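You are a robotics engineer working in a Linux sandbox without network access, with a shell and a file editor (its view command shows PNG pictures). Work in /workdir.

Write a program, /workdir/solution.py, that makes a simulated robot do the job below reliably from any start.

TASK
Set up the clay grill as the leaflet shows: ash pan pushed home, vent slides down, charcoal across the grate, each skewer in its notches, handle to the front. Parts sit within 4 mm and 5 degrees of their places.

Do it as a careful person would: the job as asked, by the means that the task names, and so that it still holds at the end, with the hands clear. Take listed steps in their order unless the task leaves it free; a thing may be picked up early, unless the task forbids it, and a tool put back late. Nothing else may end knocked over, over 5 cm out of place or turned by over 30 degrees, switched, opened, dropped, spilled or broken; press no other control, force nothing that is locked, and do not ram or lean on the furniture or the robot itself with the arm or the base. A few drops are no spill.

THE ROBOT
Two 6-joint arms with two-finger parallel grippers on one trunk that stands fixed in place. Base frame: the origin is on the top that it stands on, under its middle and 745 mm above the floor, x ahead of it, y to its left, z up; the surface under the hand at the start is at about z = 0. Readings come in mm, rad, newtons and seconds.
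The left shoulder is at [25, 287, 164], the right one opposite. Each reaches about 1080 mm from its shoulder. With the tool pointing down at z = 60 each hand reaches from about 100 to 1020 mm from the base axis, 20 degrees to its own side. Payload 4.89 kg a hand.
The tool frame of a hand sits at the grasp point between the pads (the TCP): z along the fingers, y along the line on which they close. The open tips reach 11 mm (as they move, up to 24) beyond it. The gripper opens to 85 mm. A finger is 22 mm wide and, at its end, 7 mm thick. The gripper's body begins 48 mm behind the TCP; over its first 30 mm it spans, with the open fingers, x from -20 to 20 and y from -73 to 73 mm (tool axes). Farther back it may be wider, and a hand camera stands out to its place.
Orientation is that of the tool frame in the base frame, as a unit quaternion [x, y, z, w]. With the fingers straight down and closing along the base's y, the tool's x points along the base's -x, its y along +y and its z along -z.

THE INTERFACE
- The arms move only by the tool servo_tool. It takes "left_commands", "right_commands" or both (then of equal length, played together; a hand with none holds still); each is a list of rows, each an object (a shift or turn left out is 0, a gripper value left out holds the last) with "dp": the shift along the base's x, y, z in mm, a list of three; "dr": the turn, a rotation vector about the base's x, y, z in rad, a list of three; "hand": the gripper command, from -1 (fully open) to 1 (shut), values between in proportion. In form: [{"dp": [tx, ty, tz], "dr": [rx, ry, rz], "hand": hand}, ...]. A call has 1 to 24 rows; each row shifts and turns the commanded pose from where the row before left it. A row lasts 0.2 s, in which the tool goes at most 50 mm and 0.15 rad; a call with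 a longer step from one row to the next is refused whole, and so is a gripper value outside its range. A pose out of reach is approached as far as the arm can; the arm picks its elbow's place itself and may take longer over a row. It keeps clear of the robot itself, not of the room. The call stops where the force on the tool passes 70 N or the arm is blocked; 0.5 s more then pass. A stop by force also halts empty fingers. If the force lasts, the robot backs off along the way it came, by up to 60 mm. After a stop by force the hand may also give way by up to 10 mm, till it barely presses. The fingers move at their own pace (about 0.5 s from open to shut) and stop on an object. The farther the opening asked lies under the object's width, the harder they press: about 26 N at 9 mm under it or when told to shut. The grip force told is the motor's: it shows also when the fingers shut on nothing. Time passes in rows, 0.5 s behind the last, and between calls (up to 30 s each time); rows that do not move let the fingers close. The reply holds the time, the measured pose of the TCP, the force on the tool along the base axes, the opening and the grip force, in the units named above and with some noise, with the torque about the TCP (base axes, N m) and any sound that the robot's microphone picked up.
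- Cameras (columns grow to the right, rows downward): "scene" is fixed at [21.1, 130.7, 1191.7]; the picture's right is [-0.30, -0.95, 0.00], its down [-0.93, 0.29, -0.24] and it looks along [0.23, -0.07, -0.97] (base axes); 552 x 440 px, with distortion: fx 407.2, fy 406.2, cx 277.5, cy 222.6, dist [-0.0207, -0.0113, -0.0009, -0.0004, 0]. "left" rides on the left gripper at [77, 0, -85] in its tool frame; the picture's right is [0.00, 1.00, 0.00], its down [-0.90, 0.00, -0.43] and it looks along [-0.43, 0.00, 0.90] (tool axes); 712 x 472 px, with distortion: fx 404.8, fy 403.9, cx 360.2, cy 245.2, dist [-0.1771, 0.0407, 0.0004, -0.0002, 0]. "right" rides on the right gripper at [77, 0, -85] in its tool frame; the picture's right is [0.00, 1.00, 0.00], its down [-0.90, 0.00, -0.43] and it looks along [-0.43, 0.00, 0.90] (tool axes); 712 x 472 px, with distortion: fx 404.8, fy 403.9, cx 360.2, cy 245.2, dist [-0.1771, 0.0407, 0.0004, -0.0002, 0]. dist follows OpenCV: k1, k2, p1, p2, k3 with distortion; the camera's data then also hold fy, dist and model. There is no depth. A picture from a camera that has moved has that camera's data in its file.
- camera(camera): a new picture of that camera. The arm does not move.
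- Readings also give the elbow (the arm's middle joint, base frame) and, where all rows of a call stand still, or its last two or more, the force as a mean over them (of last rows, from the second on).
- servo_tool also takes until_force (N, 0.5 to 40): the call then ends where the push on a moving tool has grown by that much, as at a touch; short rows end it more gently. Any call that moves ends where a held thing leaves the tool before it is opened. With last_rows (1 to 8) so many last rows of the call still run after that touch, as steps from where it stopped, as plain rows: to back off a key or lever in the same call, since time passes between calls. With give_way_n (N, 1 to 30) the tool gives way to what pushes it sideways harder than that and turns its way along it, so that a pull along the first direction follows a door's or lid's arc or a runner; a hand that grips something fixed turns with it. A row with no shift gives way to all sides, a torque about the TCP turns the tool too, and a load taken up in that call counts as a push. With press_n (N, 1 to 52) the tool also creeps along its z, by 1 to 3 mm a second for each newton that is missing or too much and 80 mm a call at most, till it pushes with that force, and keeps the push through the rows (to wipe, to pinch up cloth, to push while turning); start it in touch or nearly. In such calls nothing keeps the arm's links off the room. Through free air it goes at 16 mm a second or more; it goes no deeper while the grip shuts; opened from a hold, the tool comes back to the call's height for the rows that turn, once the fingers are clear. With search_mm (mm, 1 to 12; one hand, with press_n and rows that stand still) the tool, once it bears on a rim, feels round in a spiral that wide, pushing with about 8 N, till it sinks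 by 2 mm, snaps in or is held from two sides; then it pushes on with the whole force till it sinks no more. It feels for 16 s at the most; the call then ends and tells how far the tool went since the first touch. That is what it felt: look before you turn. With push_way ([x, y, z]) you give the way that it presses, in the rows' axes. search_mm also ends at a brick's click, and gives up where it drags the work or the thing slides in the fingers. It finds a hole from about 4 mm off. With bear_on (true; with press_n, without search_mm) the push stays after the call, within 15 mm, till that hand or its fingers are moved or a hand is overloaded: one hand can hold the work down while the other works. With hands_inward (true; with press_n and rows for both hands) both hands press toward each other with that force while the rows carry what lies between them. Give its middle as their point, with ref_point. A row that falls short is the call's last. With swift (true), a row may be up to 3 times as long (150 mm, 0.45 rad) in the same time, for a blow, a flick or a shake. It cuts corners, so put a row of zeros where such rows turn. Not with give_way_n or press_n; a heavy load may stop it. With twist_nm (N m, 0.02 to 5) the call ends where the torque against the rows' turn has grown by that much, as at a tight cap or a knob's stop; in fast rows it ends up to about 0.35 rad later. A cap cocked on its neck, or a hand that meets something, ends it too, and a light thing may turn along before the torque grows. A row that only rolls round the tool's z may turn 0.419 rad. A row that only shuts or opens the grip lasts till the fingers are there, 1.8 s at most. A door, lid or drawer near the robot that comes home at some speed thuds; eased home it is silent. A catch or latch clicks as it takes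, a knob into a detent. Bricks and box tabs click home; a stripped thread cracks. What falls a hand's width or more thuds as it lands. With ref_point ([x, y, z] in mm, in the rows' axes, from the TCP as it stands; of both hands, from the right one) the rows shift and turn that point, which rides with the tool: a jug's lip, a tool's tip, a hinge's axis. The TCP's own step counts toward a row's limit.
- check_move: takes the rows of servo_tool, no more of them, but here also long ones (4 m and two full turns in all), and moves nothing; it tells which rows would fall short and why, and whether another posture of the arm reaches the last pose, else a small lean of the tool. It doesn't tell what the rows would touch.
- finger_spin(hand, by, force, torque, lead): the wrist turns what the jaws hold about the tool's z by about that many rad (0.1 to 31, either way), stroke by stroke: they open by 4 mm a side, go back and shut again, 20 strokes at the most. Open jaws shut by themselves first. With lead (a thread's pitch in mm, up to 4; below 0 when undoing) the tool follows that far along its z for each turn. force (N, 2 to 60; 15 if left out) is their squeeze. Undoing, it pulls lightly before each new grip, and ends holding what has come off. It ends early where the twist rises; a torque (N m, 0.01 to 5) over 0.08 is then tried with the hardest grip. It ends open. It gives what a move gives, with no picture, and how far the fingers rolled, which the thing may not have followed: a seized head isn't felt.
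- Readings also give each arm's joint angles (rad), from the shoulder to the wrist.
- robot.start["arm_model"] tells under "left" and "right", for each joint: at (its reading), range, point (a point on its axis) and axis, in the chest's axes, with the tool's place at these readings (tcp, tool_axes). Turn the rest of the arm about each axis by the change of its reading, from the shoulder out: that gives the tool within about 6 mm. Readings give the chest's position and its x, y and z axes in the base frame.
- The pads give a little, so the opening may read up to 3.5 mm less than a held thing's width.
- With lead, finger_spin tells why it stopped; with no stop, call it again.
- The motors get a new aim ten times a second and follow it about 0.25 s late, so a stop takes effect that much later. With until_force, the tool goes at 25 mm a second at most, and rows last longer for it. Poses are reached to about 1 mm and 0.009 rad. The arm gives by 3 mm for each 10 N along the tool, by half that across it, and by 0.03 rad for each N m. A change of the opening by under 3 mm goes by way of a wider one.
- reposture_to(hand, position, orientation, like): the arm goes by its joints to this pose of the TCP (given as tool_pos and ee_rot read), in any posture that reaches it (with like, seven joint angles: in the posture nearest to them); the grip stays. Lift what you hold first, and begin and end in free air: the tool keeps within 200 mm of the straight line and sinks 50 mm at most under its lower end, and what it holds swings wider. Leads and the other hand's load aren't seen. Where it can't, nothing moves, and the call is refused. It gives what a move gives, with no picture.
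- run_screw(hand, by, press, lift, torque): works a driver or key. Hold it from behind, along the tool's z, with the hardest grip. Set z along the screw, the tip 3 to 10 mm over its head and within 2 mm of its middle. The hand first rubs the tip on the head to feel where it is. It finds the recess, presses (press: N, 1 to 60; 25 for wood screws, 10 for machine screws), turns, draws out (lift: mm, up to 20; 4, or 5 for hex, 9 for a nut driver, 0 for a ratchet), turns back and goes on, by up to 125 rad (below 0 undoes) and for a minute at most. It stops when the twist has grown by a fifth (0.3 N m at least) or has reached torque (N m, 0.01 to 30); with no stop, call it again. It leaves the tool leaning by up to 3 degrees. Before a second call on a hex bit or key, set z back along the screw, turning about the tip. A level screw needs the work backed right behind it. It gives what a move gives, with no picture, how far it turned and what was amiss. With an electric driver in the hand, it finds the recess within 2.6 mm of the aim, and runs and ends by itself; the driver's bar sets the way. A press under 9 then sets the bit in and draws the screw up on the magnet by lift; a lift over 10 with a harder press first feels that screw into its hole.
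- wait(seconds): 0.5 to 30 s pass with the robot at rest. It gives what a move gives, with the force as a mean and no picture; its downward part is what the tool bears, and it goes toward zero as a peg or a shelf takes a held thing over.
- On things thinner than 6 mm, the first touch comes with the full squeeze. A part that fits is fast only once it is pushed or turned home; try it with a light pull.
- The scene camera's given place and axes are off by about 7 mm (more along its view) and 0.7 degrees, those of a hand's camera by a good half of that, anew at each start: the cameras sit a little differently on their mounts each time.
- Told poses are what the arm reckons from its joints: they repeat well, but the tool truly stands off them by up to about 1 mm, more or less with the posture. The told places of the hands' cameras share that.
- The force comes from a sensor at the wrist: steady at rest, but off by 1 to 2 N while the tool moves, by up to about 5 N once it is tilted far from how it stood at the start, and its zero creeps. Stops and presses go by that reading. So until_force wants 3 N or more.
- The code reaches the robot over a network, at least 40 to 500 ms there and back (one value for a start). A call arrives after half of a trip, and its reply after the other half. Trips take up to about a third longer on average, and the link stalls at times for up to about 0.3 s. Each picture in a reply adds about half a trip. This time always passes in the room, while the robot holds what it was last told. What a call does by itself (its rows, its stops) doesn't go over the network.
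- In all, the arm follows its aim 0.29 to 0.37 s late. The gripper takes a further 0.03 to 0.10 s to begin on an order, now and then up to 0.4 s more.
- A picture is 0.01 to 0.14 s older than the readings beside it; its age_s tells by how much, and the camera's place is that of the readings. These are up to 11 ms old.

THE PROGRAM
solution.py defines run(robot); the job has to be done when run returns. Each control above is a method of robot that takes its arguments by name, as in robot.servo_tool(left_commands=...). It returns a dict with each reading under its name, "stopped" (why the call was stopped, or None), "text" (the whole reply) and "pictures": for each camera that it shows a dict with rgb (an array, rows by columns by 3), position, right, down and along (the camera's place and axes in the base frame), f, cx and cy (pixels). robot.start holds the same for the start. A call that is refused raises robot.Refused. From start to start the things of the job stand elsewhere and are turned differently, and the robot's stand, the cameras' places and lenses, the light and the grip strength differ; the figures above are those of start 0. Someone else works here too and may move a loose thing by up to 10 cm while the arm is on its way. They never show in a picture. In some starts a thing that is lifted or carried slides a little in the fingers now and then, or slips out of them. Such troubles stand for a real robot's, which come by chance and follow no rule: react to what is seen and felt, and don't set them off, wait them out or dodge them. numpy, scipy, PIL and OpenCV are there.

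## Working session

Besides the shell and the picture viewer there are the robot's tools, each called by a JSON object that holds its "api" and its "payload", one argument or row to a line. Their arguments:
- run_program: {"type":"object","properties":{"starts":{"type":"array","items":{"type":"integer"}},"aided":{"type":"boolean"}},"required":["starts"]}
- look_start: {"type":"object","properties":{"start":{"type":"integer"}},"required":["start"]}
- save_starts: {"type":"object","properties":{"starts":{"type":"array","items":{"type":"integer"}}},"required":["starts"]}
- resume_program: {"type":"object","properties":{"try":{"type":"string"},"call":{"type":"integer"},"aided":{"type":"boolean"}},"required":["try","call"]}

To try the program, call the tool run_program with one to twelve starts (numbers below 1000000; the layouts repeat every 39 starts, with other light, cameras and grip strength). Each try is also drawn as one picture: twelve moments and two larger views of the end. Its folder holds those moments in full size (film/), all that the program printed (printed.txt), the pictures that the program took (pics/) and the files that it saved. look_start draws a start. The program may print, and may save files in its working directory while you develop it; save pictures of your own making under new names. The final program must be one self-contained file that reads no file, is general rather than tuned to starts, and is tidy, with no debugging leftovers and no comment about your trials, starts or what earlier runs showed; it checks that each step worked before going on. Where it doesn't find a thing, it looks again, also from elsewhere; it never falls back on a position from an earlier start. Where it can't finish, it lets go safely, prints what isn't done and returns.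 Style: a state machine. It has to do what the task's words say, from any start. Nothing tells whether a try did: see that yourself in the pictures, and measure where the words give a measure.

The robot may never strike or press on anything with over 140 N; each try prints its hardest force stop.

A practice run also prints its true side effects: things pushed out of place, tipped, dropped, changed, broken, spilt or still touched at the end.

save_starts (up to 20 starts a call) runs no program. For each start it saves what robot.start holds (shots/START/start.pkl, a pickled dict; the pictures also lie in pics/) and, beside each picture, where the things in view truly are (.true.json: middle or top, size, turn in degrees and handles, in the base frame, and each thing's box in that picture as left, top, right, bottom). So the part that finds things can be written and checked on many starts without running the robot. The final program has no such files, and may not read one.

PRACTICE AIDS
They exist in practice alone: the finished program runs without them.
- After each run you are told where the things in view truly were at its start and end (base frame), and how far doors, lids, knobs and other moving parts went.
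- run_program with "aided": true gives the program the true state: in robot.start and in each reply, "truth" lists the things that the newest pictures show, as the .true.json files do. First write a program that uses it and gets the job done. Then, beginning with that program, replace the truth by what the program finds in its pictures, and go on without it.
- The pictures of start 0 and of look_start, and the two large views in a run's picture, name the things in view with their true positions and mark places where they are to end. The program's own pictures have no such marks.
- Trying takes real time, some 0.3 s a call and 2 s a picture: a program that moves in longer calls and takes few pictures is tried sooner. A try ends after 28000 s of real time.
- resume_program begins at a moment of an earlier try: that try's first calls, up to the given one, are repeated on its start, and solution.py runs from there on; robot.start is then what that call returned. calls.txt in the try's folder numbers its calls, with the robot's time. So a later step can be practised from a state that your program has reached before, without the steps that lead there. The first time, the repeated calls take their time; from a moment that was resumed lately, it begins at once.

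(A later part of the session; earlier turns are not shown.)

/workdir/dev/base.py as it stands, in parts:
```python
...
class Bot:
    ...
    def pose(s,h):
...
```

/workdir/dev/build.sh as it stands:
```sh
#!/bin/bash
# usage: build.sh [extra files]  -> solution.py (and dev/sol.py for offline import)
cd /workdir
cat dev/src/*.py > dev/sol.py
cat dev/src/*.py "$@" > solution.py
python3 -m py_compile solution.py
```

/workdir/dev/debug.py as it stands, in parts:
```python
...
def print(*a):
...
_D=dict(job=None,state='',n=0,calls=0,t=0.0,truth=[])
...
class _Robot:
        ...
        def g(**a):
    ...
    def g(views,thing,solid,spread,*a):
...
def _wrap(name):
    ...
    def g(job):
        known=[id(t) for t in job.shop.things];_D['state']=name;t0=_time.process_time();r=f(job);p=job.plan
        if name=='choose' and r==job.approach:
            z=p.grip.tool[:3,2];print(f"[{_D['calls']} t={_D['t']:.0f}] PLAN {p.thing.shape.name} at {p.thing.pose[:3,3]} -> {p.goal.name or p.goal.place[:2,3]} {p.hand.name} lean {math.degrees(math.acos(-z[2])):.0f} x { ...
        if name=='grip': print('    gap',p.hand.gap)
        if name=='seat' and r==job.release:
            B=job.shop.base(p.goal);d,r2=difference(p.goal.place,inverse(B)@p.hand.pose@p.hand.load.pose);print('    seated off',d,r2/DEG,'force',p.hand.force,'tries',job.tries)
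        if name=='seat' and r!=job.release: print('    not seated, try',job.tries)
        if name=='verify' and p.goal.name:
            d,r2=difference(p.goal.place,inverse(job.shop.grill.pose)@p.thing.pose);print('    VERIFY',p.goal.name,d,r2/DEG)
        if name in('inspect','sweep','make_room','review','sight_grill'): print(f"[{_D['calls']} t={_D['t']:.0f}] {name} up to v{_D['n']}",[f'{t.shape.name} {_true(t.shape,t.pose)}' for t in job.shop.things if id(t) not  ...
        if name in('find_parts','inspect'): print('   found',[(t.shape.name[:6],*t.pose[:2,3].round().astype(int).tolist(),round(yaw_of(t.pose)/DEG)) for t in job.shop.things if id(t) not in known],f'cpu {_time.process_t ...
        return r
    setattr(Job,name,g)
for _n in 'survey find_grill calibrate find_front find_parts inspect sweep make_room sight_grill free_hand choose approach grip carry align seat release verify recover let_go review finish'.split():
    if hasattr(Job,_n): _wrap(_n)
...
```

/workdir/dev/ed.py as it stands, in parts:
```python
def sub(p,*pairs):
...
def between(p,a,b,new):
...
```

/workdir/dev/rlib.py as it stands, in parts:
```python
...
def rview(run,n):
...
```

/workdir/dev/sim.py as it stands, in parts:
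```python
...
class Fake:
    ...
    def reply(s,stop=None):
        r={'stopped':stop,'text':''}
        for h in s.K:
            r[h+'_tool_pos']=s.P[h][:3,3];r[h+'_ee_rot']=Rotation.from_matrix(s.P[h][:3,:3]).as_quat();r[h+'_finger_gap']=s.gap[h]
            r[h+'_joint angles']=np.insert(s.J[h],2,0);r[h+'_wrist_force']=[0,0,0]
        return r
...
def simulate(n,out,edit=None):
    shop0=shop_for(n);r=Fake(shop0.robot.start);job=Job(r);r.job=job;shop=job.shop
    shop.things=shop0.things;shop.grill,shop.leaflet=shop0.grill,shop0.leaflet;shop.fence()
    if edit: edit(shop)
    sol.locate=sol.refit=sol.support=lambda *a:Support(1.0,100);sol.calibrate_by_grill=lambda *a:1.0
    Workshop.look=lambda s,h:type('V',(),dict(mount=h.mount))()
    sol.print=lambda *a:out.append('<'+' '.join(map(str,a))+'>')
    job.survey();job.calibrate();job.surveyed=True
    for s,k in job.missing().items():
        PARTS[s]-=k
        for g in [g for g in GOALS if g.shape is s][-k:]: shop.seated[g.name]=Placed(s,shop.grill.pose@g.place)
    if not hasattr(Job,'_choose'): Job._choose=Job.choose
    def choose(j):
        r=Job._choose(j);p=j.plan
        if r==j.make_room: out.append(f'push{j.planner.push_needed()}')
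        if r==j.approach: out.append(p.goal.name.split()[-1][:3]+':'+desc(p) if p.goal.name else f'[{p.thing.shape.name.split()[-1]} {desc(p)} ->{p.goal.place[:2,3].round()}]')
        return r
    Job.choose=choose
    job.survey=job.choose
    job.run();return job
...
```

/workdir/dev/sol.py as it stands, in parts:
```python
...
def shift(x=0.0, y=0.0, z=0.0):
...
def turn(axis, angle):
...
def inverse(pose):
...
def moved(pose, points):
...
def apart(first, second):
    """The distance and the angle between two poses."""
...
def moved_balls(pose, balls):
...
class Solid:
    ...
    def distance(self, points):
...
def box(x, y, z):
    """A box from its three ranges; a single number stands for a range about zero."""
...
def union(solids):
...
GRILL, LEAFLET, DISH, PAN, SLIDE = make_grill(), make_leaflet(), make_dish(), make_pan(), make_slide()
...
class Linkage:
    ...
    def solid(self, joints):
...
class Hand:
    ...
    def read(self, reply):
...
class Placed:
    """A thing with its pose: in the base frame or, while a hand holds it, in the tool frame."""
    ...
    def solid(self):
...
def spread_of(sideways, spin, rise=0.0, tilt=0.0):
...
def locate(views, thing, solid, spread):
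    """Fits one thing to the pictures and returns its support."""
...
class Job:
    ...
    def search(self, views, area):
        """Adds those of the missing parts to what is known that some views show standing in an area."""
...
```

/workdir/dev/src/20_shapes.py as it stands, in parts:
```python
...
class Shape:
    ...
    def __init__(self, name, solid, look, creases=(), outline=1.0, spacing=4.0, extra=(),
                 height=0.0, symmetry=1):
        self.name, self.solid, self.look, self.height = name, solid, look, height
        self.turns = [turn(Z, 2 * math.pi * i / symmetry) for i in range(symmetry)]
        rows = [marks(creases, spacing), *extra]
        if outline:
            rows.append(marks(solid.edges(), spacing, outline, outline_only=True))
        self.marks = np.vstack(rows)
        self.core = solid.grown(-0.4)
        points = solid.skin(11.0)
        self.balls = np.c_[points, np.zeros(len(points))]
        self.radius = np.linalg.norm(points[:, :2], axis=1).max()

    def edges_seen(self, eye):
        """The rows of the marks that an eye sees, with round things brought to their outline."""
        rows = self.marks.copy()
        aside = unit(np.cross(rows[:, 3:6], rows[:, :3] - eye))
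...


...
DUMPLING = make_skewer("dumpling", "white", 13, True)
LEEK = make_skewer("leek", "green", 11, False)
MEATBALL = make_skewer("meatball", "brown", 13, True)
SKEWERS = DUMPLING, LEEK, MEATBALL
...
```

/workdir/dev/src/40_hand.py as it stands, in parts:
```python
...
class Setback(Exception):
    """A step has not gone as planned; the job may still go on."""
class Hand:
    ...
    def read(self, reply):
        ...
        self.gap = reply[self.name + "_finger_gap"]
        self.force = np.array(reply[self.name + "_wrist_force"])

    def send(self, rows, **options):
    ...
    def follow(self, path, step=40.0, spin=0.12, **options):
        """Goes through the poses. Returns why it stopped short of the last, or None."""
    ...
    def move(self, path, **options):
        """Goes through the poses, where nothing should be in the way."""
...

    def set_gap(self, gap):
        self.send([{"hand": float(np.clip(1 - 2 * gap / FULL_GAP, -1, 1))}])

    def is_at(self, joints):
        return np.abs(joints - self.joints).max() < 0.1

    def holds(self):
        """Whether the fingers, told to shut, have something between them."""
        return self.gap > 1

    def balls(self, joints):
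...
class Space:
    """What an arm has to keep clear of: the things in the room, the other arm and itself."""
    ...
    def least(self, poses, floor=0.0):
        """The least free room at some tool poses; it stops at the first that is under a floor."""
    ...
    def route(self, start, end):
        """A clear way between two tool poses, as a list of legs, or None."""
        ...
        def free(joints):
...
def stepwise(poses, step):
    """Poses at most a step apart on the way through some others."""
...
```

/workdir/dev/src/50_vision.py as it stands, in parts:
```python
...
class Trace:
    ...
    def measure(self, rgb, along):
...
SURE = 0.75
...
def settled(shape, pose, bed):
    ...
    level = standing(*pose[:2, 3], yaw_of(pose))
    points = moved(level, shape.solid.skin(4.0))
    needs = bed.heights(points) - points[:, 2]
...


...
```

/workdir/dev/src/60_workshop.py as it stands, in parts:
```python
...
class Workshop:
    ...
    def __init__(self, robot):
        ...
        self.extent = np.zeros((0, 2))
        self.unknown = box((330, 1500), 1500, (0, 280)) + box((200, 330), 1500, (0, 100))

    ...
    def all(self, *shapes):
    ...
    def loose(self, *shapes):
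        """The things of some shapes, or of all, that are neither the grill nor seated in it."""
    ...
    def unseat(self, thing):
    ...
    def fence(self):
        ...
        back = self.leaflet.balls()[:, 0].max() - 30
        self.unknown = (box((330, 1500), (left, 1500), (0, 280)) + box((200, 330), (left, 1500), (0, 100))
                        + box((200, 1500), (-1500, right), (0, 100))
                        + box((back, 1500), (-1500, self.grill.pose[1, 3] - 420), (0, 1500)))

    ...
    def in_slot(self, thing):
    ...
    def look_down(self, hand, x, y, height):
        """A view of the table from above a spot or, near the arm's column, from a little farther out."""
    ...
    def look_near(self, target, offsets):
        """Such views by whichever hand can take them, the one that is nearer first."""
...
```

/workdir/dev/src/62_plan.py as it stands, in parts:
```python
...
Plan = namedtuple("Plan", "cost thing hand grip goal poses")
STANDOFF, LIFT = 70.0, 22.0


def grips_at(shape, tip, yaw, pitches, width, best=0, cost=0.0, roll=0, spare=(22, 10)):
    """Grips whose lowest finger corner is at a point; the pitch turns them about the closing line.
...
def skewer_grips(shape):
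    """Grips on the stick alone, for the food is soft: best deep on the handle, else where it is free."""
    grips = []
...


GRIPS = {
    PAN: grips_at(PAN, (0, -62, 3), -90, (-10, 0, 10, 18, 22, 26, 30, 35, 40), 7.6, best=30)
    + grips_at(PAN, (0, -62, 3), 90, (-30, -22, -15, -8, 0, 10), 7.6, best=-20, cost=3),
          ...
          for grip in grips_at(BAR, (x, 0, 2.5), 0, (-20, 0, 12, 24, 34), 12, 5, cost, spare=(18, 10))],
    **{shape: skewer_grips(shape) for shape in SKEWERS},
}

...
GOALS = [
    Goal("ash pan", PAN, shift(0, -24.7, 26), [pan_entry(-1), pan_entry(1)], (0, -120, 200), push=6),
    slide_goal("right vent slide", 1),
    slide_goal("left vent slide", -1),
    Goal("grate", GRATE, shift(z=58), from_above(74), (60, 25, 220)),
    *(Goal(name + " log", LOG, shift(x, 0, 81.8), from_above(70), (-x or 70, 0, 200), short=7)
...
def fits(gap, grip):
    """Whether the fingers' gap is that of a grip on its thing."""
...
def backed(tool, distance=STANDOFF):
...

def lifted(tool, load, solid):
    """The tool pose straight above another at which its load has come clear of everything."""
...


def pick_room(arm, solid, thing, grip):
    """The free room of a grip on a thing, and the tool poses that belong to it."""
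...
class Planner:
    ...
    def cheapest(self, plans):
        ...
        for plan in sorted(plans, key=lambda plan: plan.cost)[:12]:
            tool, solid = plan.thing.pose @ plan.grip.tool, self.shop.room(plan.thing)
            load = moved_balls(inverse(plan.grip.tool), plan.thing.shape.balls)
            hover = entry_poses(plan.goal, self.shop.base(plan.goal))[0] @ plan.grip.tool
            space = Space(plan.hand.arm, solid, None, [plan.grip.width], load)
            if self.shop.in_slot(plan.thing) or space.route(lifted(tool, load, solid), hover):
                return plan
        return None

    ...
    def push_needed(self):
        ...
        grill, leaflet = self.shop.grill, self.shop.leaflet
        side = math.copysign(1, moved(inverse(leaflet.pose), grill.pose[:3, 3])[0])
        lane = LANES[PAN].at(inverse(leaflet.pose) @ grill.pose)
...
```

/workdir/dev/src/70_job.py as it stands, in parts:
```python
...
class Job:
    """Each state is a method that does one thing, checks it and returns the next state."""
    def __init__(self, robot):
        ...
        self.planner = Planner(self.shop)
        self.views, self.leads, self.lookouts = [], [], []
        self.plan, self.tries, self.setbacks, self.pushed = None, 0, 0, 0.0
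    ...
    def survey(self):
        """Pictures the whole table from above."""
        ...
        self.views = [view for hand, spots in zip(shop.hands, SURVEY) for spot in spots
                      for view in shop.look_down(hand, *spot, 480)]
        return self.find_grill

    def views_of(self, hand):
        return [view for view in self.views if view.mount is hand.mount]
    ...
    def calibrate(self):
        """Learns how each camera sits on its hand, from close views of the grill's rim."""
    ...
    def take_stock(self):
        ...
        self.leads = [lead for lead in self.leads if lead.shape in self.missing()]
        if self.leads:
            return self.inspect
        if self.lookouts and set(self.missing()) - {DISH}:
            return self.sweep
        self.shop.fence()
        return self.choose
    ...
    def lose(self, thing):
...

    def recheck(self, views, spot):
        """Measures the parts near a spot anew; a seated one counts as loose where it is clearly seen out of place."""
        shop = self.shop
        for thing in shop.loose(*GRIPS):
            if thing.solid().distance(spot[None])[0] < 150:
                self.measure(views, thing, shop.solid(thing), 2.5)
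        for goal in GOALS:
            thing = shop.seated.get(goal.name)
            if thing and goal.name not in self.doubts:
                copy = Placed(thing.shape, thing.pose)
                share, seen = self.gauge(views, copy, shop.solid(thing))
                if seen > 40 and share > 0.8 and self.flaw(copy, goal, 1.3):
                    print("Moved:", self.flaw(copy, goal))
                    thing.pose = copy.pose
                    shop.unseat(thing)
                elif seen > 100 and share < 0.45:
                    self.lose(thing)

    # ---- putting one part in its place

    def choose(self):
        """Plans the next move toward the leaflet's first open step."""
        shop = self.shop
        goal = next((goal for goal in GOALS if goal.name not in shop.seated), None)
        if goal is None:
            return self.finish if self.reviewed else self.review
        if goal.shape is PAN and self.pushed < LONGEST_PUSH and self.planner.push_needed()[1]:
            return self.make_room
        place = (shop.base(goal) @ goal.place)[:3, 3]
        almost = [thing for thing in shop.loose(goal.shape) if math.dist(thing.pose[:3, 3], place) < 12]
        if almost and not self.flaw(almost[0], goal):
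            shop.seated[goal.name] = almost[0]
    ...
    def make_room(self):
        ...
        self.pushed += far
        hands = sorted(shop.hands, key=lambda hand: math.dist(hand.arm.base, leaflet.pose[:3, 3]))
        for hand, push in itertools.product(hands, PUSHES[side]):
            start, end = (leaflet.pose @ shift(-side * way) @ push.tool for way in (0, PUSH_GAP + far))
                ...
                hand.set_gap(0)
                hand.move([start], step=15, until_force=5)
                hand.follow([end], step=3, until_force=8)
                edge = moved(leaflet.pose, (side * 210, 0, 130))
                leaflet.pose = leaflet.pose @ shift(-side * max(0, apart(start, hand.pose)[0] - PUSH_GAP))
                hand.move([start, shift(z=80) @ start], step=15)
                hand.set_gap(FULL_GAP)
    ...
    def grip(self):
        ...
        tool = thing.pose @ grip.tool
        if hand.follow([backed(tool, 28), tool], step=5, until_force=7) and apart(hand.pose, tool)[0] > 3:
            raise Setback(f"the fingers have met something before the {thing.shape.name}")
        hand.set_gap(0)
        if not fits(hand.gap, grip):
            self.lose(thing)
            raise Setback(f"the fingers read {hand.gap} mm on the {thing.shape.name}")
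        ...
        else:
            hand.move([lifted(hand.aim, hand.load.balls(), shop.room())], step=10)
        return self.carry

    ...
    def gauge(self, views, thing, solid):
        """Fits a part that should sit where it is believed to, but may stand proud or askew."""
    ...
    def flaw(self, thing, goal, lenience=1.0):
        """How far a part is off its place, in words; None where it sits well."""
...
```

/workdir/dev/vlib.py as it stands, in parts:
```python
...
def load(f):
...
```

```bash
cd /workdir/dev && cat vlib.py | head -60; cat > r1.py <<'E'
from rlib import *
import re
for run in sys.argv[1:]:
    m=re.search(r'review up to v(\d+)',open(f'../runs/{run}/log.txt').read())
    n=int(m.group(1));V=[rview(run,k) for k in (n-2,n-1,n)];T=[t for t in V[-1].things if not t.held]
    print(run,[v.d['state'] for v in V])
    row=[]
    for name,i in V[-1].d['seated'].items():
        t=T[i];solid=union(x.solid() for x in T if x is not t and x.shape is not DISH)
        def sup(P):
            c=Placed(t.shape,P@t.pose);return locate(V,c,solid,spread_of(1.2,1,0.3,0.2))
        s=sup(shift());o=[sup(shift(*d)).share for d in((6,0,0),(-6,0,0),(0,6,0),(0,-6,0),(0,0,6),(14,14,0))]
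        print(f'   {name:17} {s.share:.2f} {s.seen:4.0f} ',' '.join(f'{x:.2f}' for x in o))
E
OMP_NUM_THREADS=1 python3 r1.py 019_start0 019_start9 019_start38 019_start3
```

```text
import pickle,glob,time,sys
from sol import *
np.set_printoptions(precision=2,suppress=True,linewidth=170)
NAMES={'clay grill':GRILL,'ash pan':PAN,'fire grate':GRATE,'charcoal log':LOG,'rim frame':FRAME,'notched bar':BAR,'vent slide':SLIDE,'dumpling skewer':DUMPLING,'leek skewer':LEEK,'meatball skewer':MEATBALL,'square dish':DISH,'leaflet':LEAFLET}
def true_pose(t):
    s=NAMES[t['name']];P=standing(*t['centre'][:2],t['yaw']*DEG,t['foot_top_z'][0]+s.height)
    return P@shift(y=16.5) if 'skewer' in t['name'] else P
def load(f):
    d=pickle.load(open(f,'rb'));K={h:Linkage(d['start'],h) for h in('left','right')}
    M={h:Placed(None,CAMERA_MOUNT) for h in K};V=[]
    for p in d['pics']:
        v=View(p['pic'],p['tool'][:3,3],M[p['hand']],p['gap'],union(K[h].solid(p['joints'][h]) for h in K)+box(45,45,(0,1200)))
        v.tag,v.hand=p['tag'],p['hand'];V.append(v)
    T=[Placed(NAMES[t['name']],true_pose(t)) for t in d['truth'] if t['name'] in NAMES]
    return V,M,T
def overlay(v,things,sc=1.0,crop=None,gamma=0.7):
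    im=v.rgb[:,:,::-1];im=(255*(im/np.percentile(im,99.5)).clip(0,1)**gamma).astype(np.uint8);im=cv2.resize(im,None,fx=sc,fy=sc,interpolation=cv2.INTER_CUBIC)
    for t in things:
        for tr in traces([v],t,union(o.solid() for o in things if o is not t and not o.held)):
            m,trust=tr.nearest(np.zeros(len(tr.weights)),1.3)
            for u,k in zip((tr.pixels+0.5)*sc-0.5,trust): cv2.circle(im,(int(round(u[0])),int(round(u[1]))),1 if sc>1.4 else 0,(0,255,0) if k>0.35 else (0,0,255),-1)
    im=im[::-1,::-1]
    if crop: im=im[int(crop[1]*sc):int(crop[3]*sc),int(crop[0]*sc):int(crop[2]*sc)]
    return im.copy()
def err(t,ref):
    best=None
    for S in t.shape.turns:
        d,r=difference(ref.pose,t.pose@S)
        if best is None or np.linalg.norm(r)<np.linalg.norm(best[1]): best=(d,r)
    return np.r_[best[0],best[1]/DEG]
def calibrate(V,M,g0):
    G={}
    for h in M:
        W=[v for v in V if v.hand==h];pads=Placed(PADS,np.eye(4),True)
        rough_fit(W[:3],pads,Solid(),np.array([2.5,2.5,3,0,0,0]));M[h].correct(np.r_[-pads.pose[:3,3],0,0,0]);pads.pose=np.eye(4)
        g=Placed(GRILL,g0.pose);rough_fit(W,g,Solid(),spread_of(4,2))
        fine_fit([(W,g,Solid()),(W[-1:],pads,Solid())],{g:spread_of(5,2,0.3),M[h]:spread_of(3,.4,3,.4)},(4,2.5,1.6,1,1))
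        G[h]=g
    return G
def edge_offsets(items,width=2.0,show=10):
    """items: (views,thing,solid); per straight edge (folded by symmetry) the offset in mm in the thing's frame"""
    acc={}
    for W,t,solid in items:
        for v in W:
            for tr in traces([v],t,solid,1e-9):
                m,k=tr.nearest(np.zeros(len(tr.weights)),width)
                S=tr.slopes[t][:,:3]@t.pose[:3,:3]
                for row,s,mi,ki,w in zip(tr.rows,S,m,k,tr.weights):
                    ax=np.abs(row[3:6]).argmax();p=row[:3].copy();sg=np.where(p<0,-1,1)
                    if row[8]!=0: continue
                    if len(t.shape.turns)==1 and t.shape is not PADS:
                        sg[{PAN:1,SLIDE:0}.get(t.shape,1)]=1
                    if t.shape is PADS: sg[0]=sg[2]=1
                    p=p*sg;p[ax]=np.nan
                    acc.setdefault(tuple('.' if np.isnan(x) else round(float(x),1) for x in p),[]).append([*(s*sg),mi,ki*w,w])
    for key,A in sorted(acc.items(),key=lambda kv:-len(kv[1]))[:show]:
        A=np.array(A);S=A[:,:3].copy();S[:,key.index('.')]=0;w=A[:,4]
        x=np.zeros(3)
        for _ in range(5):
            ww=w/(1+((A[:,3]-S@x)/0.6)**2);x=np.linalg.solve(S.T@(S*ww[:,None])+np.eye(3)*3,S.T@(ww*A[:,3]))
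019_start0 ['review', 'review', 'review']
   ash pan           0.78   10  0.65 0.78 0.77 0.32 0.55 0.16
   right vent slide  0.80   22  0.41 0.80 0.77 0.61 0.80 0.19
   left vent slide   0.79   14  0.37 0.80 0.53 0.44 0.75 0.00
   grate             0.81  433  0.81 0.79 0.60 0.55 0.71 0.61
   left log          0.85  283  0.81 0.70 0.60 0.60 0.82 0.48
   right log         0.92  202  0.85 0.92 0.54 0.59 0.85 0.63
   middle log        0.86  259  0.82 0.76 0.47 0.56 0.80 0.67
   rim frame         0.99  914  0.59 0.57 0.99 0.98 0.99 0.23
   back bar          0.96  659  0.39 0.86 0.84 0.83 0.69 0.56
   front bar         0.98  602  0.53 0.98 0.91 0.88 0.73 0.48
   dumpling skewer   0.98  311  0.98 0.98 0.98 0.98 0.98 0.35
   leek skewer       0.98  355  0.85 0.89 0.98 0.63 0.99 0.41
   meatball skewer   0.99  318  0.99 0.99 0.99 0.99 0.97 0.44
019_start9 ['review', 'review', 'review']
   ash pan           0.76  129  0.77 0.76 0.74 0.83 0.76 0.13
   right vent slide  0.84   19  0.43 0.37 0.57 0.59 0.86 0.55
   left vent slide   0.40   19  0.39 0.38 0.37 0.34 0.37 0.13
   grate             0.93  436  0.88 0.84 0.79 0.82 0.82 0.76
   left log          0.94  261  0.92 0.94 0.75 0.77 0.77 0.59
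   right log         0.93  309  0.90 0.86 0.79 0.80 0.81 0.70
   middle log        0.93  295  0.90 0.91 0.74 0.72 0.85 0.82
   rim frame         0.98  744  0.68 0.79 0.75 0.98 0.83 0.46
   back bar          0.98  785  0.47 0.44 0.89 0.91 0.74 0.46
   front bar         0.98  503  0.49 0.53 0.87 0.87 0.72 0.67
   dumpling skewer   0.98  319  0.98 0.98 0.83 0.98 0.98 0.55
   leek skewer       0.98  354  0.87 0.89 0.92 0.79 0.98 0.56
   meatball skewer   0.97  319  0.97 0.97 0.85 0.80 0.98 0.63
019_start38 ['review', 'review', 'review']
   ash pan           0.52   21  0.61 0.52 0.42 0.70 0.49 0.90
   right vent slide  0.79   19  0.79 0.35 0.52 0.56 0.78 0.22
   left vent slide   0.84   19  0.83 0.36 0.84 0.72 0.86 0.21
   grate             0.87  348  0.82 0.75 0.71 0.75 0.72 0.67
   left log          0.83  238  0.80 0.74 0.68 0.47 0.71 0.62
   right log         0.96  226  0.90 0.89 0.65 0.72 0.86 0.51
   middle log        0.92  267  0.88 0.86 0.63 0.91 0.82 0.72
   rim frame         0.99  728  0.78 0.67 0.71 0.99 0.73 0.39
   back bar          0.97  644  0.42 0.61 0.86 0.85 0.72 0.60
   front bar         0.98  578  0.35 0.76 0.92 0.91 0.86 0.42
   dumpling skewer   0.97  318  0.97 0.97 0.97 0.97 0.97 0.40
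   leek skewer       0.99  353  0.85 0.87 0.88 0.82 0.99 0.44
   meatball skewer   0.99  318  0.98 0.98 0.86 0.99 0.98 0.57
019_start3 ['review', 'review', 'review']
   ash pan           0.87  116  0.58 0.62 0.82 0.84 0.89 0.21
   right vent slide  0.80   12  0.54 0.80 0.50 0.76 0.80 0.00
   left vent slide   0.83   25  0.81 0.41 0.71 0.56 0.81 0.20
   grate             0.91  394  0.81 0.91 0.64 0.74 0.76 0.62
   left log          0.91  247  0.86 0.86 0.60 0.59 0.71 0.80
   right log         0.79  292  0.79 0.74 0.68 0.79 0.66 0.47
   middle log        0.89  301  0.85 0.79 0.53 0.89 0.74 0.73
   rim frame         0.99  898  0.63 0.68 0.77 0.94 0.99 0.32
   back bar          0.98  754  0.98 0.98 0.90 0.91 0.95 0.53
   front bar         0.97  584  0.40 0.88 0.86 0.84 0.71 0.62
   dumpling skewer   0.98  319  0.98 0.98 0.98 0.98 0.98 0.40
   leek skewer       0.97  354  0.86 0.84 0.97 0.83 0.98 0.39
   meatball skewer   0.96  318  0.95 0.95 0.96 0.96 0.94 0.46
```

```bash
cd /workdir/dev && rm -rf src_019 && cp -r src src_019 && python3 - <<'E'
from ed import *
sub('src/20_shapes.py',
("""        points = solid.skin(11.0)
        self.balls = np.c_[points, np.zeros(len(points))]
        self.radius = np.linalg.norm(points[:, :2], axis=1).max()
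""","""        self.balls, self.skin = (np.pad(solid.skin(spacing), ((0, 0), (0, 1))) for spacing in (11.0, 4.0))
        self.radius = np.linalg.norm(self.balls[:, :2], axis=1).max()
"""),
("self.balls, self.skin = (np.pad(solid.skin(spacing), ((0, 0), (0, 1))) for spacing in (11.0, 4.0))\n",
 "self.balls = np.pad(solid.skin(11.0), ((0, 0), (0, 1)))\n"),
("""    def edges_seen(self, eye):""",'''    @functools.cached_property
    def skin(self):
        """Like the balls, but so dense that a skewer's stick can't pass between them."""
        return np.pad(self.solid.skin(4.0), ((0, 0), (0, 1)))

    def edges_seen(self, eye):'''))
sub('src/50_vision.py',("moved(level, shape.solid.skin(4.0))","moved(level, shape.skin[:, :3])"))
sub('src/40_hand.py',
("""        self.force = np.array(reply[self.name + "_wrist_force"])
""","""        self.squeeze = reply[self.name + "_grasp_force"]
"""),
('''    def is_at(self, joints):''','''    def pinch(self, width):
        """Closes the fingers on soft food, just so far that they hold it without a dent."""
        for gap in width - np.arange(0.8, 3.4, 0.5):
            self.set_gap(gap + 6)
            self.set_gap(gap)
            if self.squeeze > 2:
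                break

    def is_at(self, joints):'''),
('''        """Whether the fingers, told to shut, have something between them."""
        return self.gap > 1
''','''        """Whether the fingers press on something between them."""
        return self.gap > 1 and self.squeeze > 0.7
'''))
sub('src/60_workshop.py',
("box((200, 330), 1500, (0, 100))","box((200, 330), 1500, (0, 70))"),
("box((200, 330), (left, 1500), (0, 100))","box((200, 330), (left, 1500), (0, 70))"),
("+ box((200, 1500), (-1500, right), (0, 100))","+ box((330, 1500), (-1500, right), (0, 100)) + box((200, 330), (-1500, right), (0, 70))"))
sub('src/62_plan.py',
('''"""Grips on the stick alone, for the food is soft: best deep on the handle, else where it is free."""''',
 '''"""Grips on the stick: best deep on the handle, else where it is free."""'''),
('''GRIPS = {
''','''def meatball_grips():
    """Grips across two of the balls. They are soft, and would not bear the full squeeze that a thin stick gets."""
    return [grip for y, yaw, (z, cost) in itertools.product((-13, 13), (-90, 90), ((-9, 0), (-5.5, 1)))
            for grip in grips_at(MEATBALL, (0, y, z), yaw, (-30, -15, 0, 15, 30), 26, cost=cost + 2 * (y * yaw < 0),
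                                 spare=(16, 9))]


GRIPS = {
'''),
("    **{shape: skewer_grips(shape) for shape in SKEWERS},\n","    DUMPLING: skewer_grips(DUMPLING),\n    LEEK: skewer_grips(LEEK),\n    MEATBALL: meatball_grips(),\n"),
("STANDOFF, LIFT = 70.0, 22.0\n","""STANDOFF, LIFT = 70.0, 22.0
SIDESTEPS = [(0, 0)] + [far * turn(Z, way * math.pi / 4)[:2, 0] for far in (12, 28) for way in range(8)]
"""),
('''            tool, solid = plan.thing.pose @ plan.grip.tool, self.shop.room(plan.thing)
''','''            arm, solid = plan.hand.arm, self.shop.room(plan.thing)
'''),
('''            space = Space(plan.hand.arm, solid, None, [plan.grip.width], load)
            if self.shop.in_slot(plan.thing) or space.route(lifted(tool, load, solid), hover):
                return plan
''','''            if self.shop.in_slot(plan.thing):
                return plan
            lift = lift_off(arm, solid, plan.thing, plan.grip)
            if lift and Space(arm, solid, None, [plan.grip.width], load).route(lift[-1], hover):
                return plan
'''))
between('src/62_plan.py','def lifted(','def pick_room(','''def lift_off(arm, solid, thing, grip):
    """The tool poses on which a thing comes clear: straight up or, under an overhang, aside first; or None."""
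    tool, skin = thing.pose @ grip.tool, moved_balls(thing.pose, thing.shape.skin)
    space = Space(arm, solid, None, [grip.width], moved_balls(inverse(tool), skin))
    best, most = None, -2.5
    for x, y in SIDESTEPS:
        rise = next((z for z in np.arange(LIFT, 120, 10) if solid.gap(moved_balls(shift(x, y, z), skin)) > 8), LIFT)
        way = [step @ tool for step in (shift(z=4), shift(x, y, 4), shift(x, y, rise))]
        room = space.least(stepwise(way, 4), most)
        if room > most + 0.5:
            best, most = way, room
        if most > 2:
            break
    return best


''')
sub('src/70_job.py',
("self.views, self.leads, self.lookouts = [], [], []","self.views, self.leads, self.suspects, self.lookouts = [], [], [], []"),
("""                      for view in shop.look_down(hand, *spot, 480)]
""","""                      for view in shop.look_down(hand, *spot, 480)]
        if not all(self.views_of(hand) for hand in shop.hands):
            raise Setback("a hand finds no way over the table")
"""),
("""        if self.leads:
            return self.inspect
""","""        if self.leads:
            return self.inspect
        if self.suspects:
            return self.second_look
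"""),
("""        hands = sorted(shop.hands, key=lambda hand: math.dist(hand.arm.base, leaflet.pose[:3, 3]))
""","""        edge = moved(leaflet.pose, (side * 210, 0, 130))
        hands = sorted(shop.hands, key=lambda hand: math.dist(hand.arm.base, edge))
"""),
("""                hand.move([start], step=15, until_force=5)
""","""                hand.feel_to([start], 15, "the leaflet's edge")
"""),
("""                edge = moved(leaflet.pose, (side * 210, 0, 130))
                leaflet.pose""","""                leaflet.pose"""),
("""        if hand.follow([backed(tool, 28), tool], step=5, until_force=7) and apart(hand.pose, tool)[0] > 3:
            raise Setback(f"the fingers have met something before the {thing.shape.name}")
        hand.set_gap(0)
        if not fits(hand.gap, grip):
""","""        lift = lift_off(hand.arm, shop.room(thing), thing, grip)
        if not lift and not shop.in_slot(thing):
            raise Setback(f"the {thing.shape.name} lies under something")
        hand.feel_to([backed(tool, 28), tool], 5, "the " + thing.shape.name)
        if thing.shape is MEATBALL:
            hand.pinch(grip.width)
        else:
            hand.set_gap(0)
        if not hand.holds() or not fits(hand.gap, grip):
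"""),
("            hand.move([lifted(hand.aim, hand.load.balls(), shop.room())], step=10)\n","            hand.move(lift, step=10)\n"))
sub('src/40_hand.py',
('''    def set_gap(self, gap):''','''    def feel_to(self, path, step, target):
        """Goes through the poses slowly, and no farther than to a touch."""
        if self.follow(path, step=step, until_force=7) and apart(self.pose, path[-1])[0] > 3:
            raise Setback(f"the fingers have met something before {target}")

    def set_gap(self, gap):'''))
between('src/70_job.py','    def recheck(','    # ---- putting one part','''    def recheck(self, views, spot):
        """Measures the loose parts near a spot anew, and notes the seated ones that seem out of place."""
        shop = self.shop
        for thing in shop.loose(*GRIPS):
            if thing.solid().distance(spot[None])[0] < 150:
                self.measure(views, thing, shop.solid(thing), 2.5)
        for goal in GOALS:
            if goal.name in shop.seated and goal.name not in self.doubts:
                thing = shop.seated[goal.name]
                copy = Placed(thing.shape, thing.pose)
                share, seen = self.gauge(views, copy, shop.solid(thing))
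                if seen > 8 and (share < 0.65 or self.flaw(copy, goal, 1.2)):
                    self.suspects.append((goal, copy.pose))

    def second_look(self):
        """Looks closely at a seated part that seemed out of place; it counts as loose if that is borne out."""
        shop, (goal, seemed) = self.shop, self.suspects.pop(0)
        thing = shop.seated.get(goal.name)
        if thing:
            offsets = [(shop.grill.pose @ turn(Z, way))[:3, :3] @ goal.seen_from for way in (-0.6, 0.6)]
            views, copy = shop.look_near(thing.pose[:3, 3], offsets), Placed(thing.shape, thing.pose)
            share, seen = self.gauge(views, copy, shop.solid(thing))
            if seen > 30 and share < 0.55:
                self.lose(thing)
            elif share > SURE and self.flaw(copy, goal, 1.2) and apart(copy.pose, seemed)[0] < 3:
                print("Moved:", self.flaw(copy, goal))
                thing.pose = copy.pose
                shop.unseat(thing)
        return self.take_stock

''')
sub('sim.py',("r[h+'_wrist_force']=[0,0,0]","r[h+'_wrist_force']=[0,0,0];r[h+'_grasp_force']=20"),
("    job.survey();job.calibrate()","    Job.recheck=lambda *a:None\n    job.survey();job.calibrate()"))
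sub('debug.py',("'force',p.hand.force,","'squeeze',p.hand.squeeze,"),("print('    gap',p.hand.gap)","print('    gap',p.hand.gap,p.hand.squeeze)"),
("'review','sight_grill')","'review','sight_grill','second_look')"),("let_go review finish","let_go review second_look finish"))
E
./build.sh dev/debug.py && (OMP_NUM_THREADS=1 python3 sim.py 29 9 0 38 > /tmp/s1.txt 2>&1 & OMP_NUM_THREADS=1 python3 sim.py 23 32 19 3 > /tmp/s2.txt 2>&1; wait; cat /tmp/s1.txt /tmp/s2.txt | cut -c1-420)
```

```text
29 20 2198 pan:l10/14 sli:r25/3 sli:r10/8 gra:r0/2 log:r0/3 [log l30/10 ->[ 280. -415.]] log:r10/5 [log r30/9 ->[ 240. -615.]] log:r0/3 fra:r0/6 bar:r0/4 bar:r0/4 ske:r20/4 ske:r0/9 ske:r0/2 OK
9 21 2077 pan:r30/4 sli:l0/11 sli:r10/6 gra:l0/2 log:r0/3 log:r20/7 [log r30/11 ->[ 280. -440.]] log:r20/5 fra:r0/6 bar:r0/4 bar:l0/4 ske:l10/6 ske:r10/7 ske:r0/5 OK
0 23 2150 push(1.0, 21) pan:r22/5 sli:l0/8 sli:r25/3 gra:l20/5 log:r0/3 log:l0/3 log:r0/4 fra:r0/6 bar:r0/4 bar:l0/4 ske:r15/10 [skewer r20/11 ->[ 480. -449.]] ske:r20/4 ske:r0/5 OK
38 20 1975 push(1.0, 12) [pan r10/11 ->[ 640. -294.]] pan:r30/4 sli:r0/8 sli:r25/5 gra:r0/2 log:r0/3 log:r0/3 log:r20/5 fra:r0/6 bar:l0/4 bar:r0/4 ske:r20/4 ske:r20/4 ske:r0/5 OK
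23 26 2097 [log r0/4 ->[600. -45.]] pan:l22/4 sli:l0/11 sli:r25/3 gra:l10/3 log:r0/3 log:r10/5 log:r10/4 fra:l0/6 bar:r0/4 bar:l0/4 ske:l10/5 ske:r20/5 ske:r0/5 OK
32 14 1319 pan:l10/6 sli:r25/3 sli:r20/4 gra:l20/4 log:l0/3 log:r0/3 log:r10/4 fra:r0/6 bar:r0/4 <There is no way to bring the front bar to its place.> <Not done: front bar, dumpling skewer, leek skewer, meatball skewer>
19 20 1954 push(1.0, 12) pan:l18/5 sli:l25/3 sli:l0/11 gra:l10/3 log:r0/3 [log l30/8 ->[ 240. -120.]] log:l0/3 fra:l0/6 bar:r0/4 bar:l0/4 ske:l10/5 ske:r20/5 ske:r0/5 OK
3 15 2013 pan:r26/5 sli:l0/8 sli:r25/3 gra:l0/2 log:r20/7 log:r20/8 fra:r0/6 bar:r0/4 bar:l0/4 ske:r20/5 ske:r20/6 ske:r0/5 OK
```

```bash
cd /workdir && cat > dev/suspect.py <<'E'


_review=Job.review
def _review2(job):
    first=not _D.get('rev');_D['rev']=1
    r=_review(job);print('    suspects',[g.name for g,_ in job.suspects])
    if first: job.suspects+=[(g,job.shop.seated[g.name].pose) for g in GOALS[:7]]
    return r
Job.review=_review2
E
dev/build.sh dev/debug.py dev/suspect.py
```

```text
(no output)
```

{"api": "run_program", "payload": {
  "starts": [23,9,29,38,32,7],
  "aided": true
}}

```text
start 23: the program ran to its end; ended at 799 s after 427 calls; force stops 0; side effects: none; picture: runs/026_start23/film.png
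truly, at the start (base frame, mm): clay grill middle [452.0, -38.0, 58.0], turned -92.0 degrees; ash pan middle [282.0, -3.0, 15.0], turned -94.0 degrees; fire grate middle [269.0, 384.0, 11.0], turned 80.0 degrees; charcoal log middle [279.0, -145.0, 18.0], turned -57.0 degrees; charcoal log middle [169.0, -221.0, 18.0], turned 173.0 degrees; charcoal log middle [263.0, -389.0, 18.0], turned -84.0 degrees; vent slide middle [327.0, -231.0, 22.0], turned -57.0 degrees; vent slide middle [434.0, -215.0, 22.0], turned 107.0 degrees; rim frame middle [436.0, 301.0, 13.0], turned -90.0 degrees; notched bar middle [568.0, 255.0, 8.0], turned -86.0 degrees; notched bar middle [635.0, -165.0, 8.0], turned -110.0 degrees; dumpling skewer middle [426.0, -365.0, 18.0], turned -90.0 degrees; leek skewer middle [441.0, -498.0, 11.0], turned 42.0 degrees; meatball skewer middle [426.0, -313.0, 18.0], turned -90.0 degrees; leaflet middle [696.0, 250.0, 133.0], turned -89.0 degrees; square dish middle [427.0, -365.0, 6.0], turned -90.0 degrees
truly, at the end (base frame, mm): clay grill middle [452.0, -38.0, 58.0], turned -92.0 degrees; ash pan middle [427.0, -36.0, 41.0], turned -92.0 degrees; fire grate middle [453.0, -38.0, 69.0], turned 88.0 degrees; charcoal log middle [456.0, 28.0, 82.0], turned 88.0 degrees; charcoal log middle [453.0, -38.0, 82.0], turned 88.0 degrees; charcoal log middle [450.0, -104.0, 82.0], turned -92.0 degrees; vent slide middle [458.0, 103.0, 52.0], turned 88.0 degrees; vent slide middle [447.0, -178.0, 52.0], turned -92.0 degrees; rim frame middle [452.0, -37.0, 116.0], turned -92.0 degrees; notched bar middle [397.0, -36.0, 127.0], turned -92.0 degrees; notched bar middle [506.0, -39.0, 127.0], turned -92.0 degrees; dumpling skewer middle [439.0,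 29.0, 130.0], turned -91.0 degrees; leek skewer middle [436.0, -36.0, 130.0], turned -92.0 degrees; meatball skewer middle [434.0, -104.0, 130.0], turned -92.0 degrees; pine panel middle [406.0, 700.0, 78.0], turned -90.0 degrees; maple panel middle [355.0, 700.0, 78.0], turned -90.0 degrees
The grill is set up.
calls 427 pics 101 time 799.2 cpu 64.93279977

start 9: the program ran to its end; ended at 809 s after 431 calls; force stops 0; side effects: none; picture: runs/026_start9/film.png
truly, at the start (base frame, mm): clay grill middle [463.0, -75.0, 58.0], turned -92.0 degrees; ash pan middle [251.0, -63.0, 15.0], turned -70.0 degrees; fire grate middle [205.0, 207.0, 11.0], turned -57.0 degrees; charcoal log middle [279.0, -266.0, 18.0], turned -20.0 degrees; charcoal log middle [156.0, -257.0, 18.0], turned -55.0 degrees; charcoal log middle [203.0, -402.0, 18.0], turned 54.0 degrees; vent slide middle [358.0, -268.0, 22.0], turned 3.0 degrees; vent slide middle [489.0, -246.0, 22.0], turned 77.0 degrees; rim frame middle [395.0, 208.0, 13.0], turned -89.0 degrees; notched bar middle [561.0, 137.0, 8.0], turned -89.0 degrees; notched bar middle [628.0, -211.0, 8.0], turned 78.0 degrees; dumpling skewer middle [427.0, -434.0, 18.0], turned -92.0 degrees; leek skewer middle [424.0, -486.0, 16.0], turned -92.0 degrees; meatball skewer middle [429.0, -382.0, 18.0], turned -92.0 degrees; leaflet middle [688.0, 147.0, 133.0], turned -89.0 degrees; square dish middle [428.0, -434.0, 6.0], turned -92.0 degrees
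truly, at the end (base frame, mm): clay grill middle [463.0, -75.0, 58.0], turned -92.0 degrees; ash pan middle [438.0, -73.0, 41.0], turned -92.0 degrees; fire grate middle [464.0, -75.0, 69.0], turned -92.0 degrees; charcoal log middle [467.0, -9.0, 82.0], turned 88.0 degrees; charcoal log middle [462.0, -140.0, 82.0], turned -92.0 degrees; charcoal log middle [463.0, -74.0, 82.0], turned 88.0 degrees; vent slide middle [468.0, 66.0, 52.0], turned 88.0 degrees; vent slide middle [459.0, -216.0, 52.0], turned -92.0 degrees; rim frame middle [463.0, -75.0, 116.0], turned -92.0 degrees; notched bar middle [408.0, -73.0, 127.0], turned -92.0 degrees; notched bar middle [518.0, -77.0, 127.0], turned 88.0 degrees; dumpling skewer middle [449.0, -8.0, 130.0], turned -92.0 degrees; leek skewer middle [448.0, -75.0, 130.0], turned -92.0 degrees; meatball skewer middle [445.0, -141.0, 130.0], turned -92.0 degrees; pine panel middle [406.0, 650.0, 78.0], turned -90.0 degrees; maple panel middle [355.0, 650.0, 78.0], turned -90.0 degrees
The grill is set up.
calls 431 pics 101 time 808.7 cpu 59.058286264

start 29: the program ran to its end; ended at 985 s after 437 calls; force stops 0; side effects: none; picture: runs/026_start29/film.png
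truly, at the start (base frame, mm): clay grill middle [480.0, -286.0, 58.0], turned -89.0 degrees; ash pan middle [273.0, -270.0, 15.0], turned -104.0 degrees; fire grate middle [256.0, -44.0, 11.0], turned -102.0 degrees; charcoal log middle [242.0, -431.0, 18.0], turned -157.0 degrees; charcoal log middle [124.0, -540.0, 18.0], turned 134.0 degrees; charcoal log middle [204.0, -678.0, 18.0], turned -89.0 degrees; vent slide middle [330.0, -447.0, 22.0], turned -60.0 degrees; vent slide middle [432.0, -477.0, 22.0], turned 117.0 degrees; rim frame middle [425.0, 62.0, 13.0], turned -91.0 degrees; notched bar middle [551.0, 143.0, 8.0], turned 90.0 degrees; notched bar middle [666.0, -385.0, 8.0], turned -73.0 degrees; dumpling skewer middle [422.0, -609.0, 18.0], turned -85.0 degrees; leek skewer middle [438.0, -712.0, 12.0], turned -134.0 degrees; meatball skewer middle [417.0, -557.0, 18.0], turned -85.0 degrees; leaflet middle [699.0, -20.0, 133.0], turned -90.0 degrees
truly, at the end (base frame, mm): clay grill middle [480.0, -286.0, 58.0], turned -89.0 degrees; ash pan middle [454.0, -288.0, 41.0], turned -89.0 degrees; fire grate middle [480.0, -286.0, 69.0], turned -89.0 degrees; charcoal log middle [589.0, -488.0, 18.0], turned 170.0 degrees; charcoal log middle [481.0, -353.0, 82.0], turned -88.0 degrees; charcoal log middle [478.0, -220.0, 82.0], turned 91.0 degrees; vent slide middle [484.0, -427.0, 52.0], turned -89.0 degrees; vent slide middle [476.0, -146.0, 52.0], turned 91.0 degrees; rim frame middle [425.0, 62.0, 13.0], turned -91.0 degrees; notched bar middle [551.0, 143.0, 8.0], turned 90.0 degrees; notched bar middle [666.0, -385.0, 8.0], turned -73.0 degrees; dumpling skewer middle [422.0, -609.0, 18.0], turned -85.0 degrees; leek skewer middle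 [438.0, -712.0, 12.0], turned -134.0 degrees; meatball skewer middle [417.0, -557.0, 18.0], turned -85.0 degrees; pine panel middle [406.0, 450.0, 78.0], turned -90.0 degrees; maple panel middle [355.0, 450.0, 78.0], turned -90.0 degrees
Setback: the ash pan is not where it was seen
Setback: the left hand stopped on its way: stopped in row 4 (left hand): the held thing left the to
Setback: the log has slid too far in the fingers
Setback: the log has slid too far in the fingers
Setback: the log is not where it was seen
There is no way to bring the middle log to its place.
Not done: middle log, rim frame, back bar, front bar, dumpling skewer, leek skewer, meatba
calls 437 pics 98 time 985.3 cpu 71.990583426

start 38: the program ran to its end; ended at 822 s after 459 calls; force stops 0; side effects: none; picture: runs/026_start38/film.png
truly, at the start (base frame, mm): clay grill middle [470.0, -285.0, 58.0], turned 90.0 degrees; ash pan middle [266.0, -208.0, 15.0], turned -62.0 degrees; fire grate middle [188.0, 46.0, 11.0], turned -64.0 degrees; charcoal log middle [200.0, -682.0, 18.0], turned 64.0 degrees; charcoal log middle [292.0, -595.0, 18.0], turned -91.0 degrees; charcoal log middle [255.0, -497.0, 18.0], turned 21.0 degrees; vent slide middle [315.0, -383.0, 22.0], turned -104.0 degrees; vent slide middle [432.0, -480.0, 22.0], turned 96.0 degrees; rim frame middle [416.0, 70.0, 13.0], turned -103.0 degrees; notched bar middle [546.0, -10.0, 8.0], turned -87.0 degrees; notched bar middle [611.0, -609.0, 8.0], turned 81.0 degrees; dumpling skewer middle [450.0, -604.0, 18.0], turned -88.0 degrees; leek skewer middle [425.0, -768.0, 11.0], turned -60.0 degrees; meatball skewer middle [448.0, -552.0, 18.0], turned -88.0 degrees; leaflet middle [690.0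, 7.0, 133.0], turned -92.0 degrees; square dish middle [451.0, -604.0, 6.0], turned -88.0 degrees
truly, at the end (base frame, mm): clay grill middle [470.0, -285.0, 58.0], turned 90.0 degrees; ash pan middle [495.0, -285.0, 41.0], turned 90.0 degrees; fire grate middle [470.0, -284.0, 69.0], turned -90.0 degrees; charcoal log middle [470.0, -219.0, 82.0], turned 90.0 degrees; charcoal log middle [471.0, -351.0, 82.0], turned -90.0 degrees; charcoal log middle [470.0, -284.0, 82.0], turned 90.0 degrees; vent slide middle [470.0, -426.0, 52.0], turned -90.0 degrees; vent slide middle [471.0, -144.0, 52.0], turned 90.0 degrees; rim frame middle [470.0, -285.0, 116.0], turned -90.0 degrees; notched bar middle [525.0, -284.0, 127.0], turned -90.0 degrees; notched bar middle [415.0, -284.0, 127.0], turned 90.0 degrees; dumpling skewer middle [485.0, -350.0, 130.0], turned 90.0 degrees; leek skewer middle [486.0, -284.0, 130.0], turned 90.0 degrees; meatball skewer middle [487.0, -217.0, 130.0], turned 90.0 degrees
Setback: the fingers have met something before the leaflet's edge
Moved: the left vent slide lies 4 mm and 0 degrees off its place
Not done: left vent slide
calls 459 pics 116 time 821.5 cpu 75.126330334

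start 32: the program ran to its end; ended at 946 s after 410 calls; force stops 0; side effects: none; picture: runs/026_start32/film.png
truly, at the start (base frame, mm): clay grill middle [460.0, -70.0, 58.0], turned -90.0 degrees; ash pan middle [246.0, -47.0, 15.0], turned 77.0 degrees; fire grate middle [183.0, 232.0, 11.0], turned -70.0 degrees; charcoal log middle [284.0, -548.0, 18.0], turned 0.0 degrees; charcoal log middle [658.0, -141.0, 18.0], turned 145.0 degrees; charcoal log middle [250.0, -327.0, 18.0], turned 123.0 degrees; vent slide middle [358.0, -274.0, 22.0], turned -107.0 degrees; vent slide middle [475.0, -306.0, 22.0], turned 95.0 degrees; rim frame middle [393.0, 246.0, 13.0], turned -71.0 degrees; notched bar middle [560.0, 78.0, 8.0], turned -91.0 degrees; notched bar middle [670.0, -348.0, 8.0], turned -107.0 degrees; dumpling skewer middle [453.0, -463.0, 18.0], turned -98.0 degrees; leek skewer middle [445.0, -514.0, 16.0], turned -98.0 degrees; meatball skewer middle [460.0, -411.0, 18.0], turned -98.0 degrees; square dish middle [454.0, -463.0, 6.0], turned -98.0 degrees
truly, at the end (base frame, mm): clay grill middle [460.0, -70.0, 58.0], turned -90.0 degrees; ash pan middle [435.0, -70.0, 41.0], turned -90.0 degrees; fire grate middle [461.0, -70.0, 69.0], turned -90.0 degrees; charcoal log middle [461.0, -136.0, 82.0], turned 90.0 degrees; charcoal log middle [460.0, -4.0, 82.0], turned 90.0 degrees; charcoal log middle [460.0, -71.0, 82.0], turned 90.0 degrees; vent slide middle [461.0, -211.0, 52.0], turned -90.0 degrees; vent slide middle [460.0, 71.0, 52.0], turned 90.0 degrees; rim frame middle [460.0, -70.0, 116.0], turned -90.0 degrees; notched bar middle [515.0, -71.0, 127.0], turned -90.0 degrees; notched bar middle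 [405.0, -69.0, 127.0], turned -90.0 degrees; dumpling skewer middle [444.0, -4.0, 130.0], turned -90.0 degrees; leek skewer middle [445.0, -70.0, 130.0], turned -90.0 degrees; meatball skewer middle [445.0, -136.0, 130.0], turned -90.0 degrees; pine panel middle [406.0, 650.0, 78.0], turned -90.0 degrees; maple panel middle [355.0, 650.0, 78.0], turned -90.0 degrees
The grill is set up.
calls 410 pics 101 time 945.6 cpu 55.48107269

start 7: the program ran to its end; ended at 894 s after 465 calls; force stops 0; side effects: none; picture: runs/026_start7/film.png
truly, at the start (base frame, mm): clay grill middle [448.0, 25.0, 58.0], turned -90.0 degrees; ash pan middle [260.0, 48.0, 15.0], turned -62.0 degrees; fire grate middle [209.0, 284.0, 11.0], turned 99.0 degrees; charcoal log middle [192.0, -144.0, 18.0], turned -97.0 degrees; charcoal log middle [301.0, -162.0, 18.0], turned 97.0 degrees; charcoal log middle [203.0, -273.0, 18.0], turned 53.0 degrees; vent slide middle [385.0, -174.0, 22.0], turned 164.0 degrees; vent slide middle [517.0, -159.0, 22.0], turned 82.0 degrees; rim frame middle [418.0, 367.0, 13.0], turned -75.0 degrees; notched bar middle [554.0, 353.0, 8.0], turned -89.0 degrees; notched bar middle [677.0, -218.0, 8.0], turned -50.0 degrees; dumpling skewer middle [425.0, -315.0, 18.0], turned -90.0 degrees; leek skewer middle [425.0, -367.0, 16.0], turned -90.0 degrees; meatball skewer middle [425.0, -263.0, 18.0], turned -90.0 degrees; leaflet middle [691.0, 314.0, 133.0], turned -92.0 degrees; square dish middle [427.0, -315.0, 6.0], turned -90.0 degrees
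truly, at the end (base frame, mm): clay grill middle [448.0, 25.0, 58.0], turned -90.0 degrees; ash pan middle [422.0, 26.0, 41.0], turned -90.0 degrees; fire grate middle [448.0, 25.0, 69.0], turned 89.0 degrees; charcoal log middle [449.0, -41.0, 82.0], turned -90.0 degrees; charcoal log middle [448.0, 91.0, 82.0], turned 90.0 degrees; charcoal log middle [449.0, 25.0, 82.0], turned 90.0 degrees; vent slide middle [447.0, -116.0, 52.0], turned -90.0 degrees; vent slide middle [448.0, 166.0, 52.0], turned 90.0 degrees; rim frame middle [448.0, 25.0, 116.0], turned -90.0 degrees; notched bar middle [504.0, 24.0, 127.0], turned -90.0 degrees; notched bar middle [393.0, 25.0, 127.0], turned -90.0 degrees; dumpling skewer middle [432.0, 91.0, 130.0], turned -90.0 degrees; leek skewer middle [431.0, 23.0, 130.0], turned -90.0 degrees; meatball skewer middle [430.0, -42.0, 130.0], turned -90.0 degrees
Setback: the ash pan is not where it was seen
The grill is set up.
calls 465 pics 114 time 894.4 cpu 69.842685593
```

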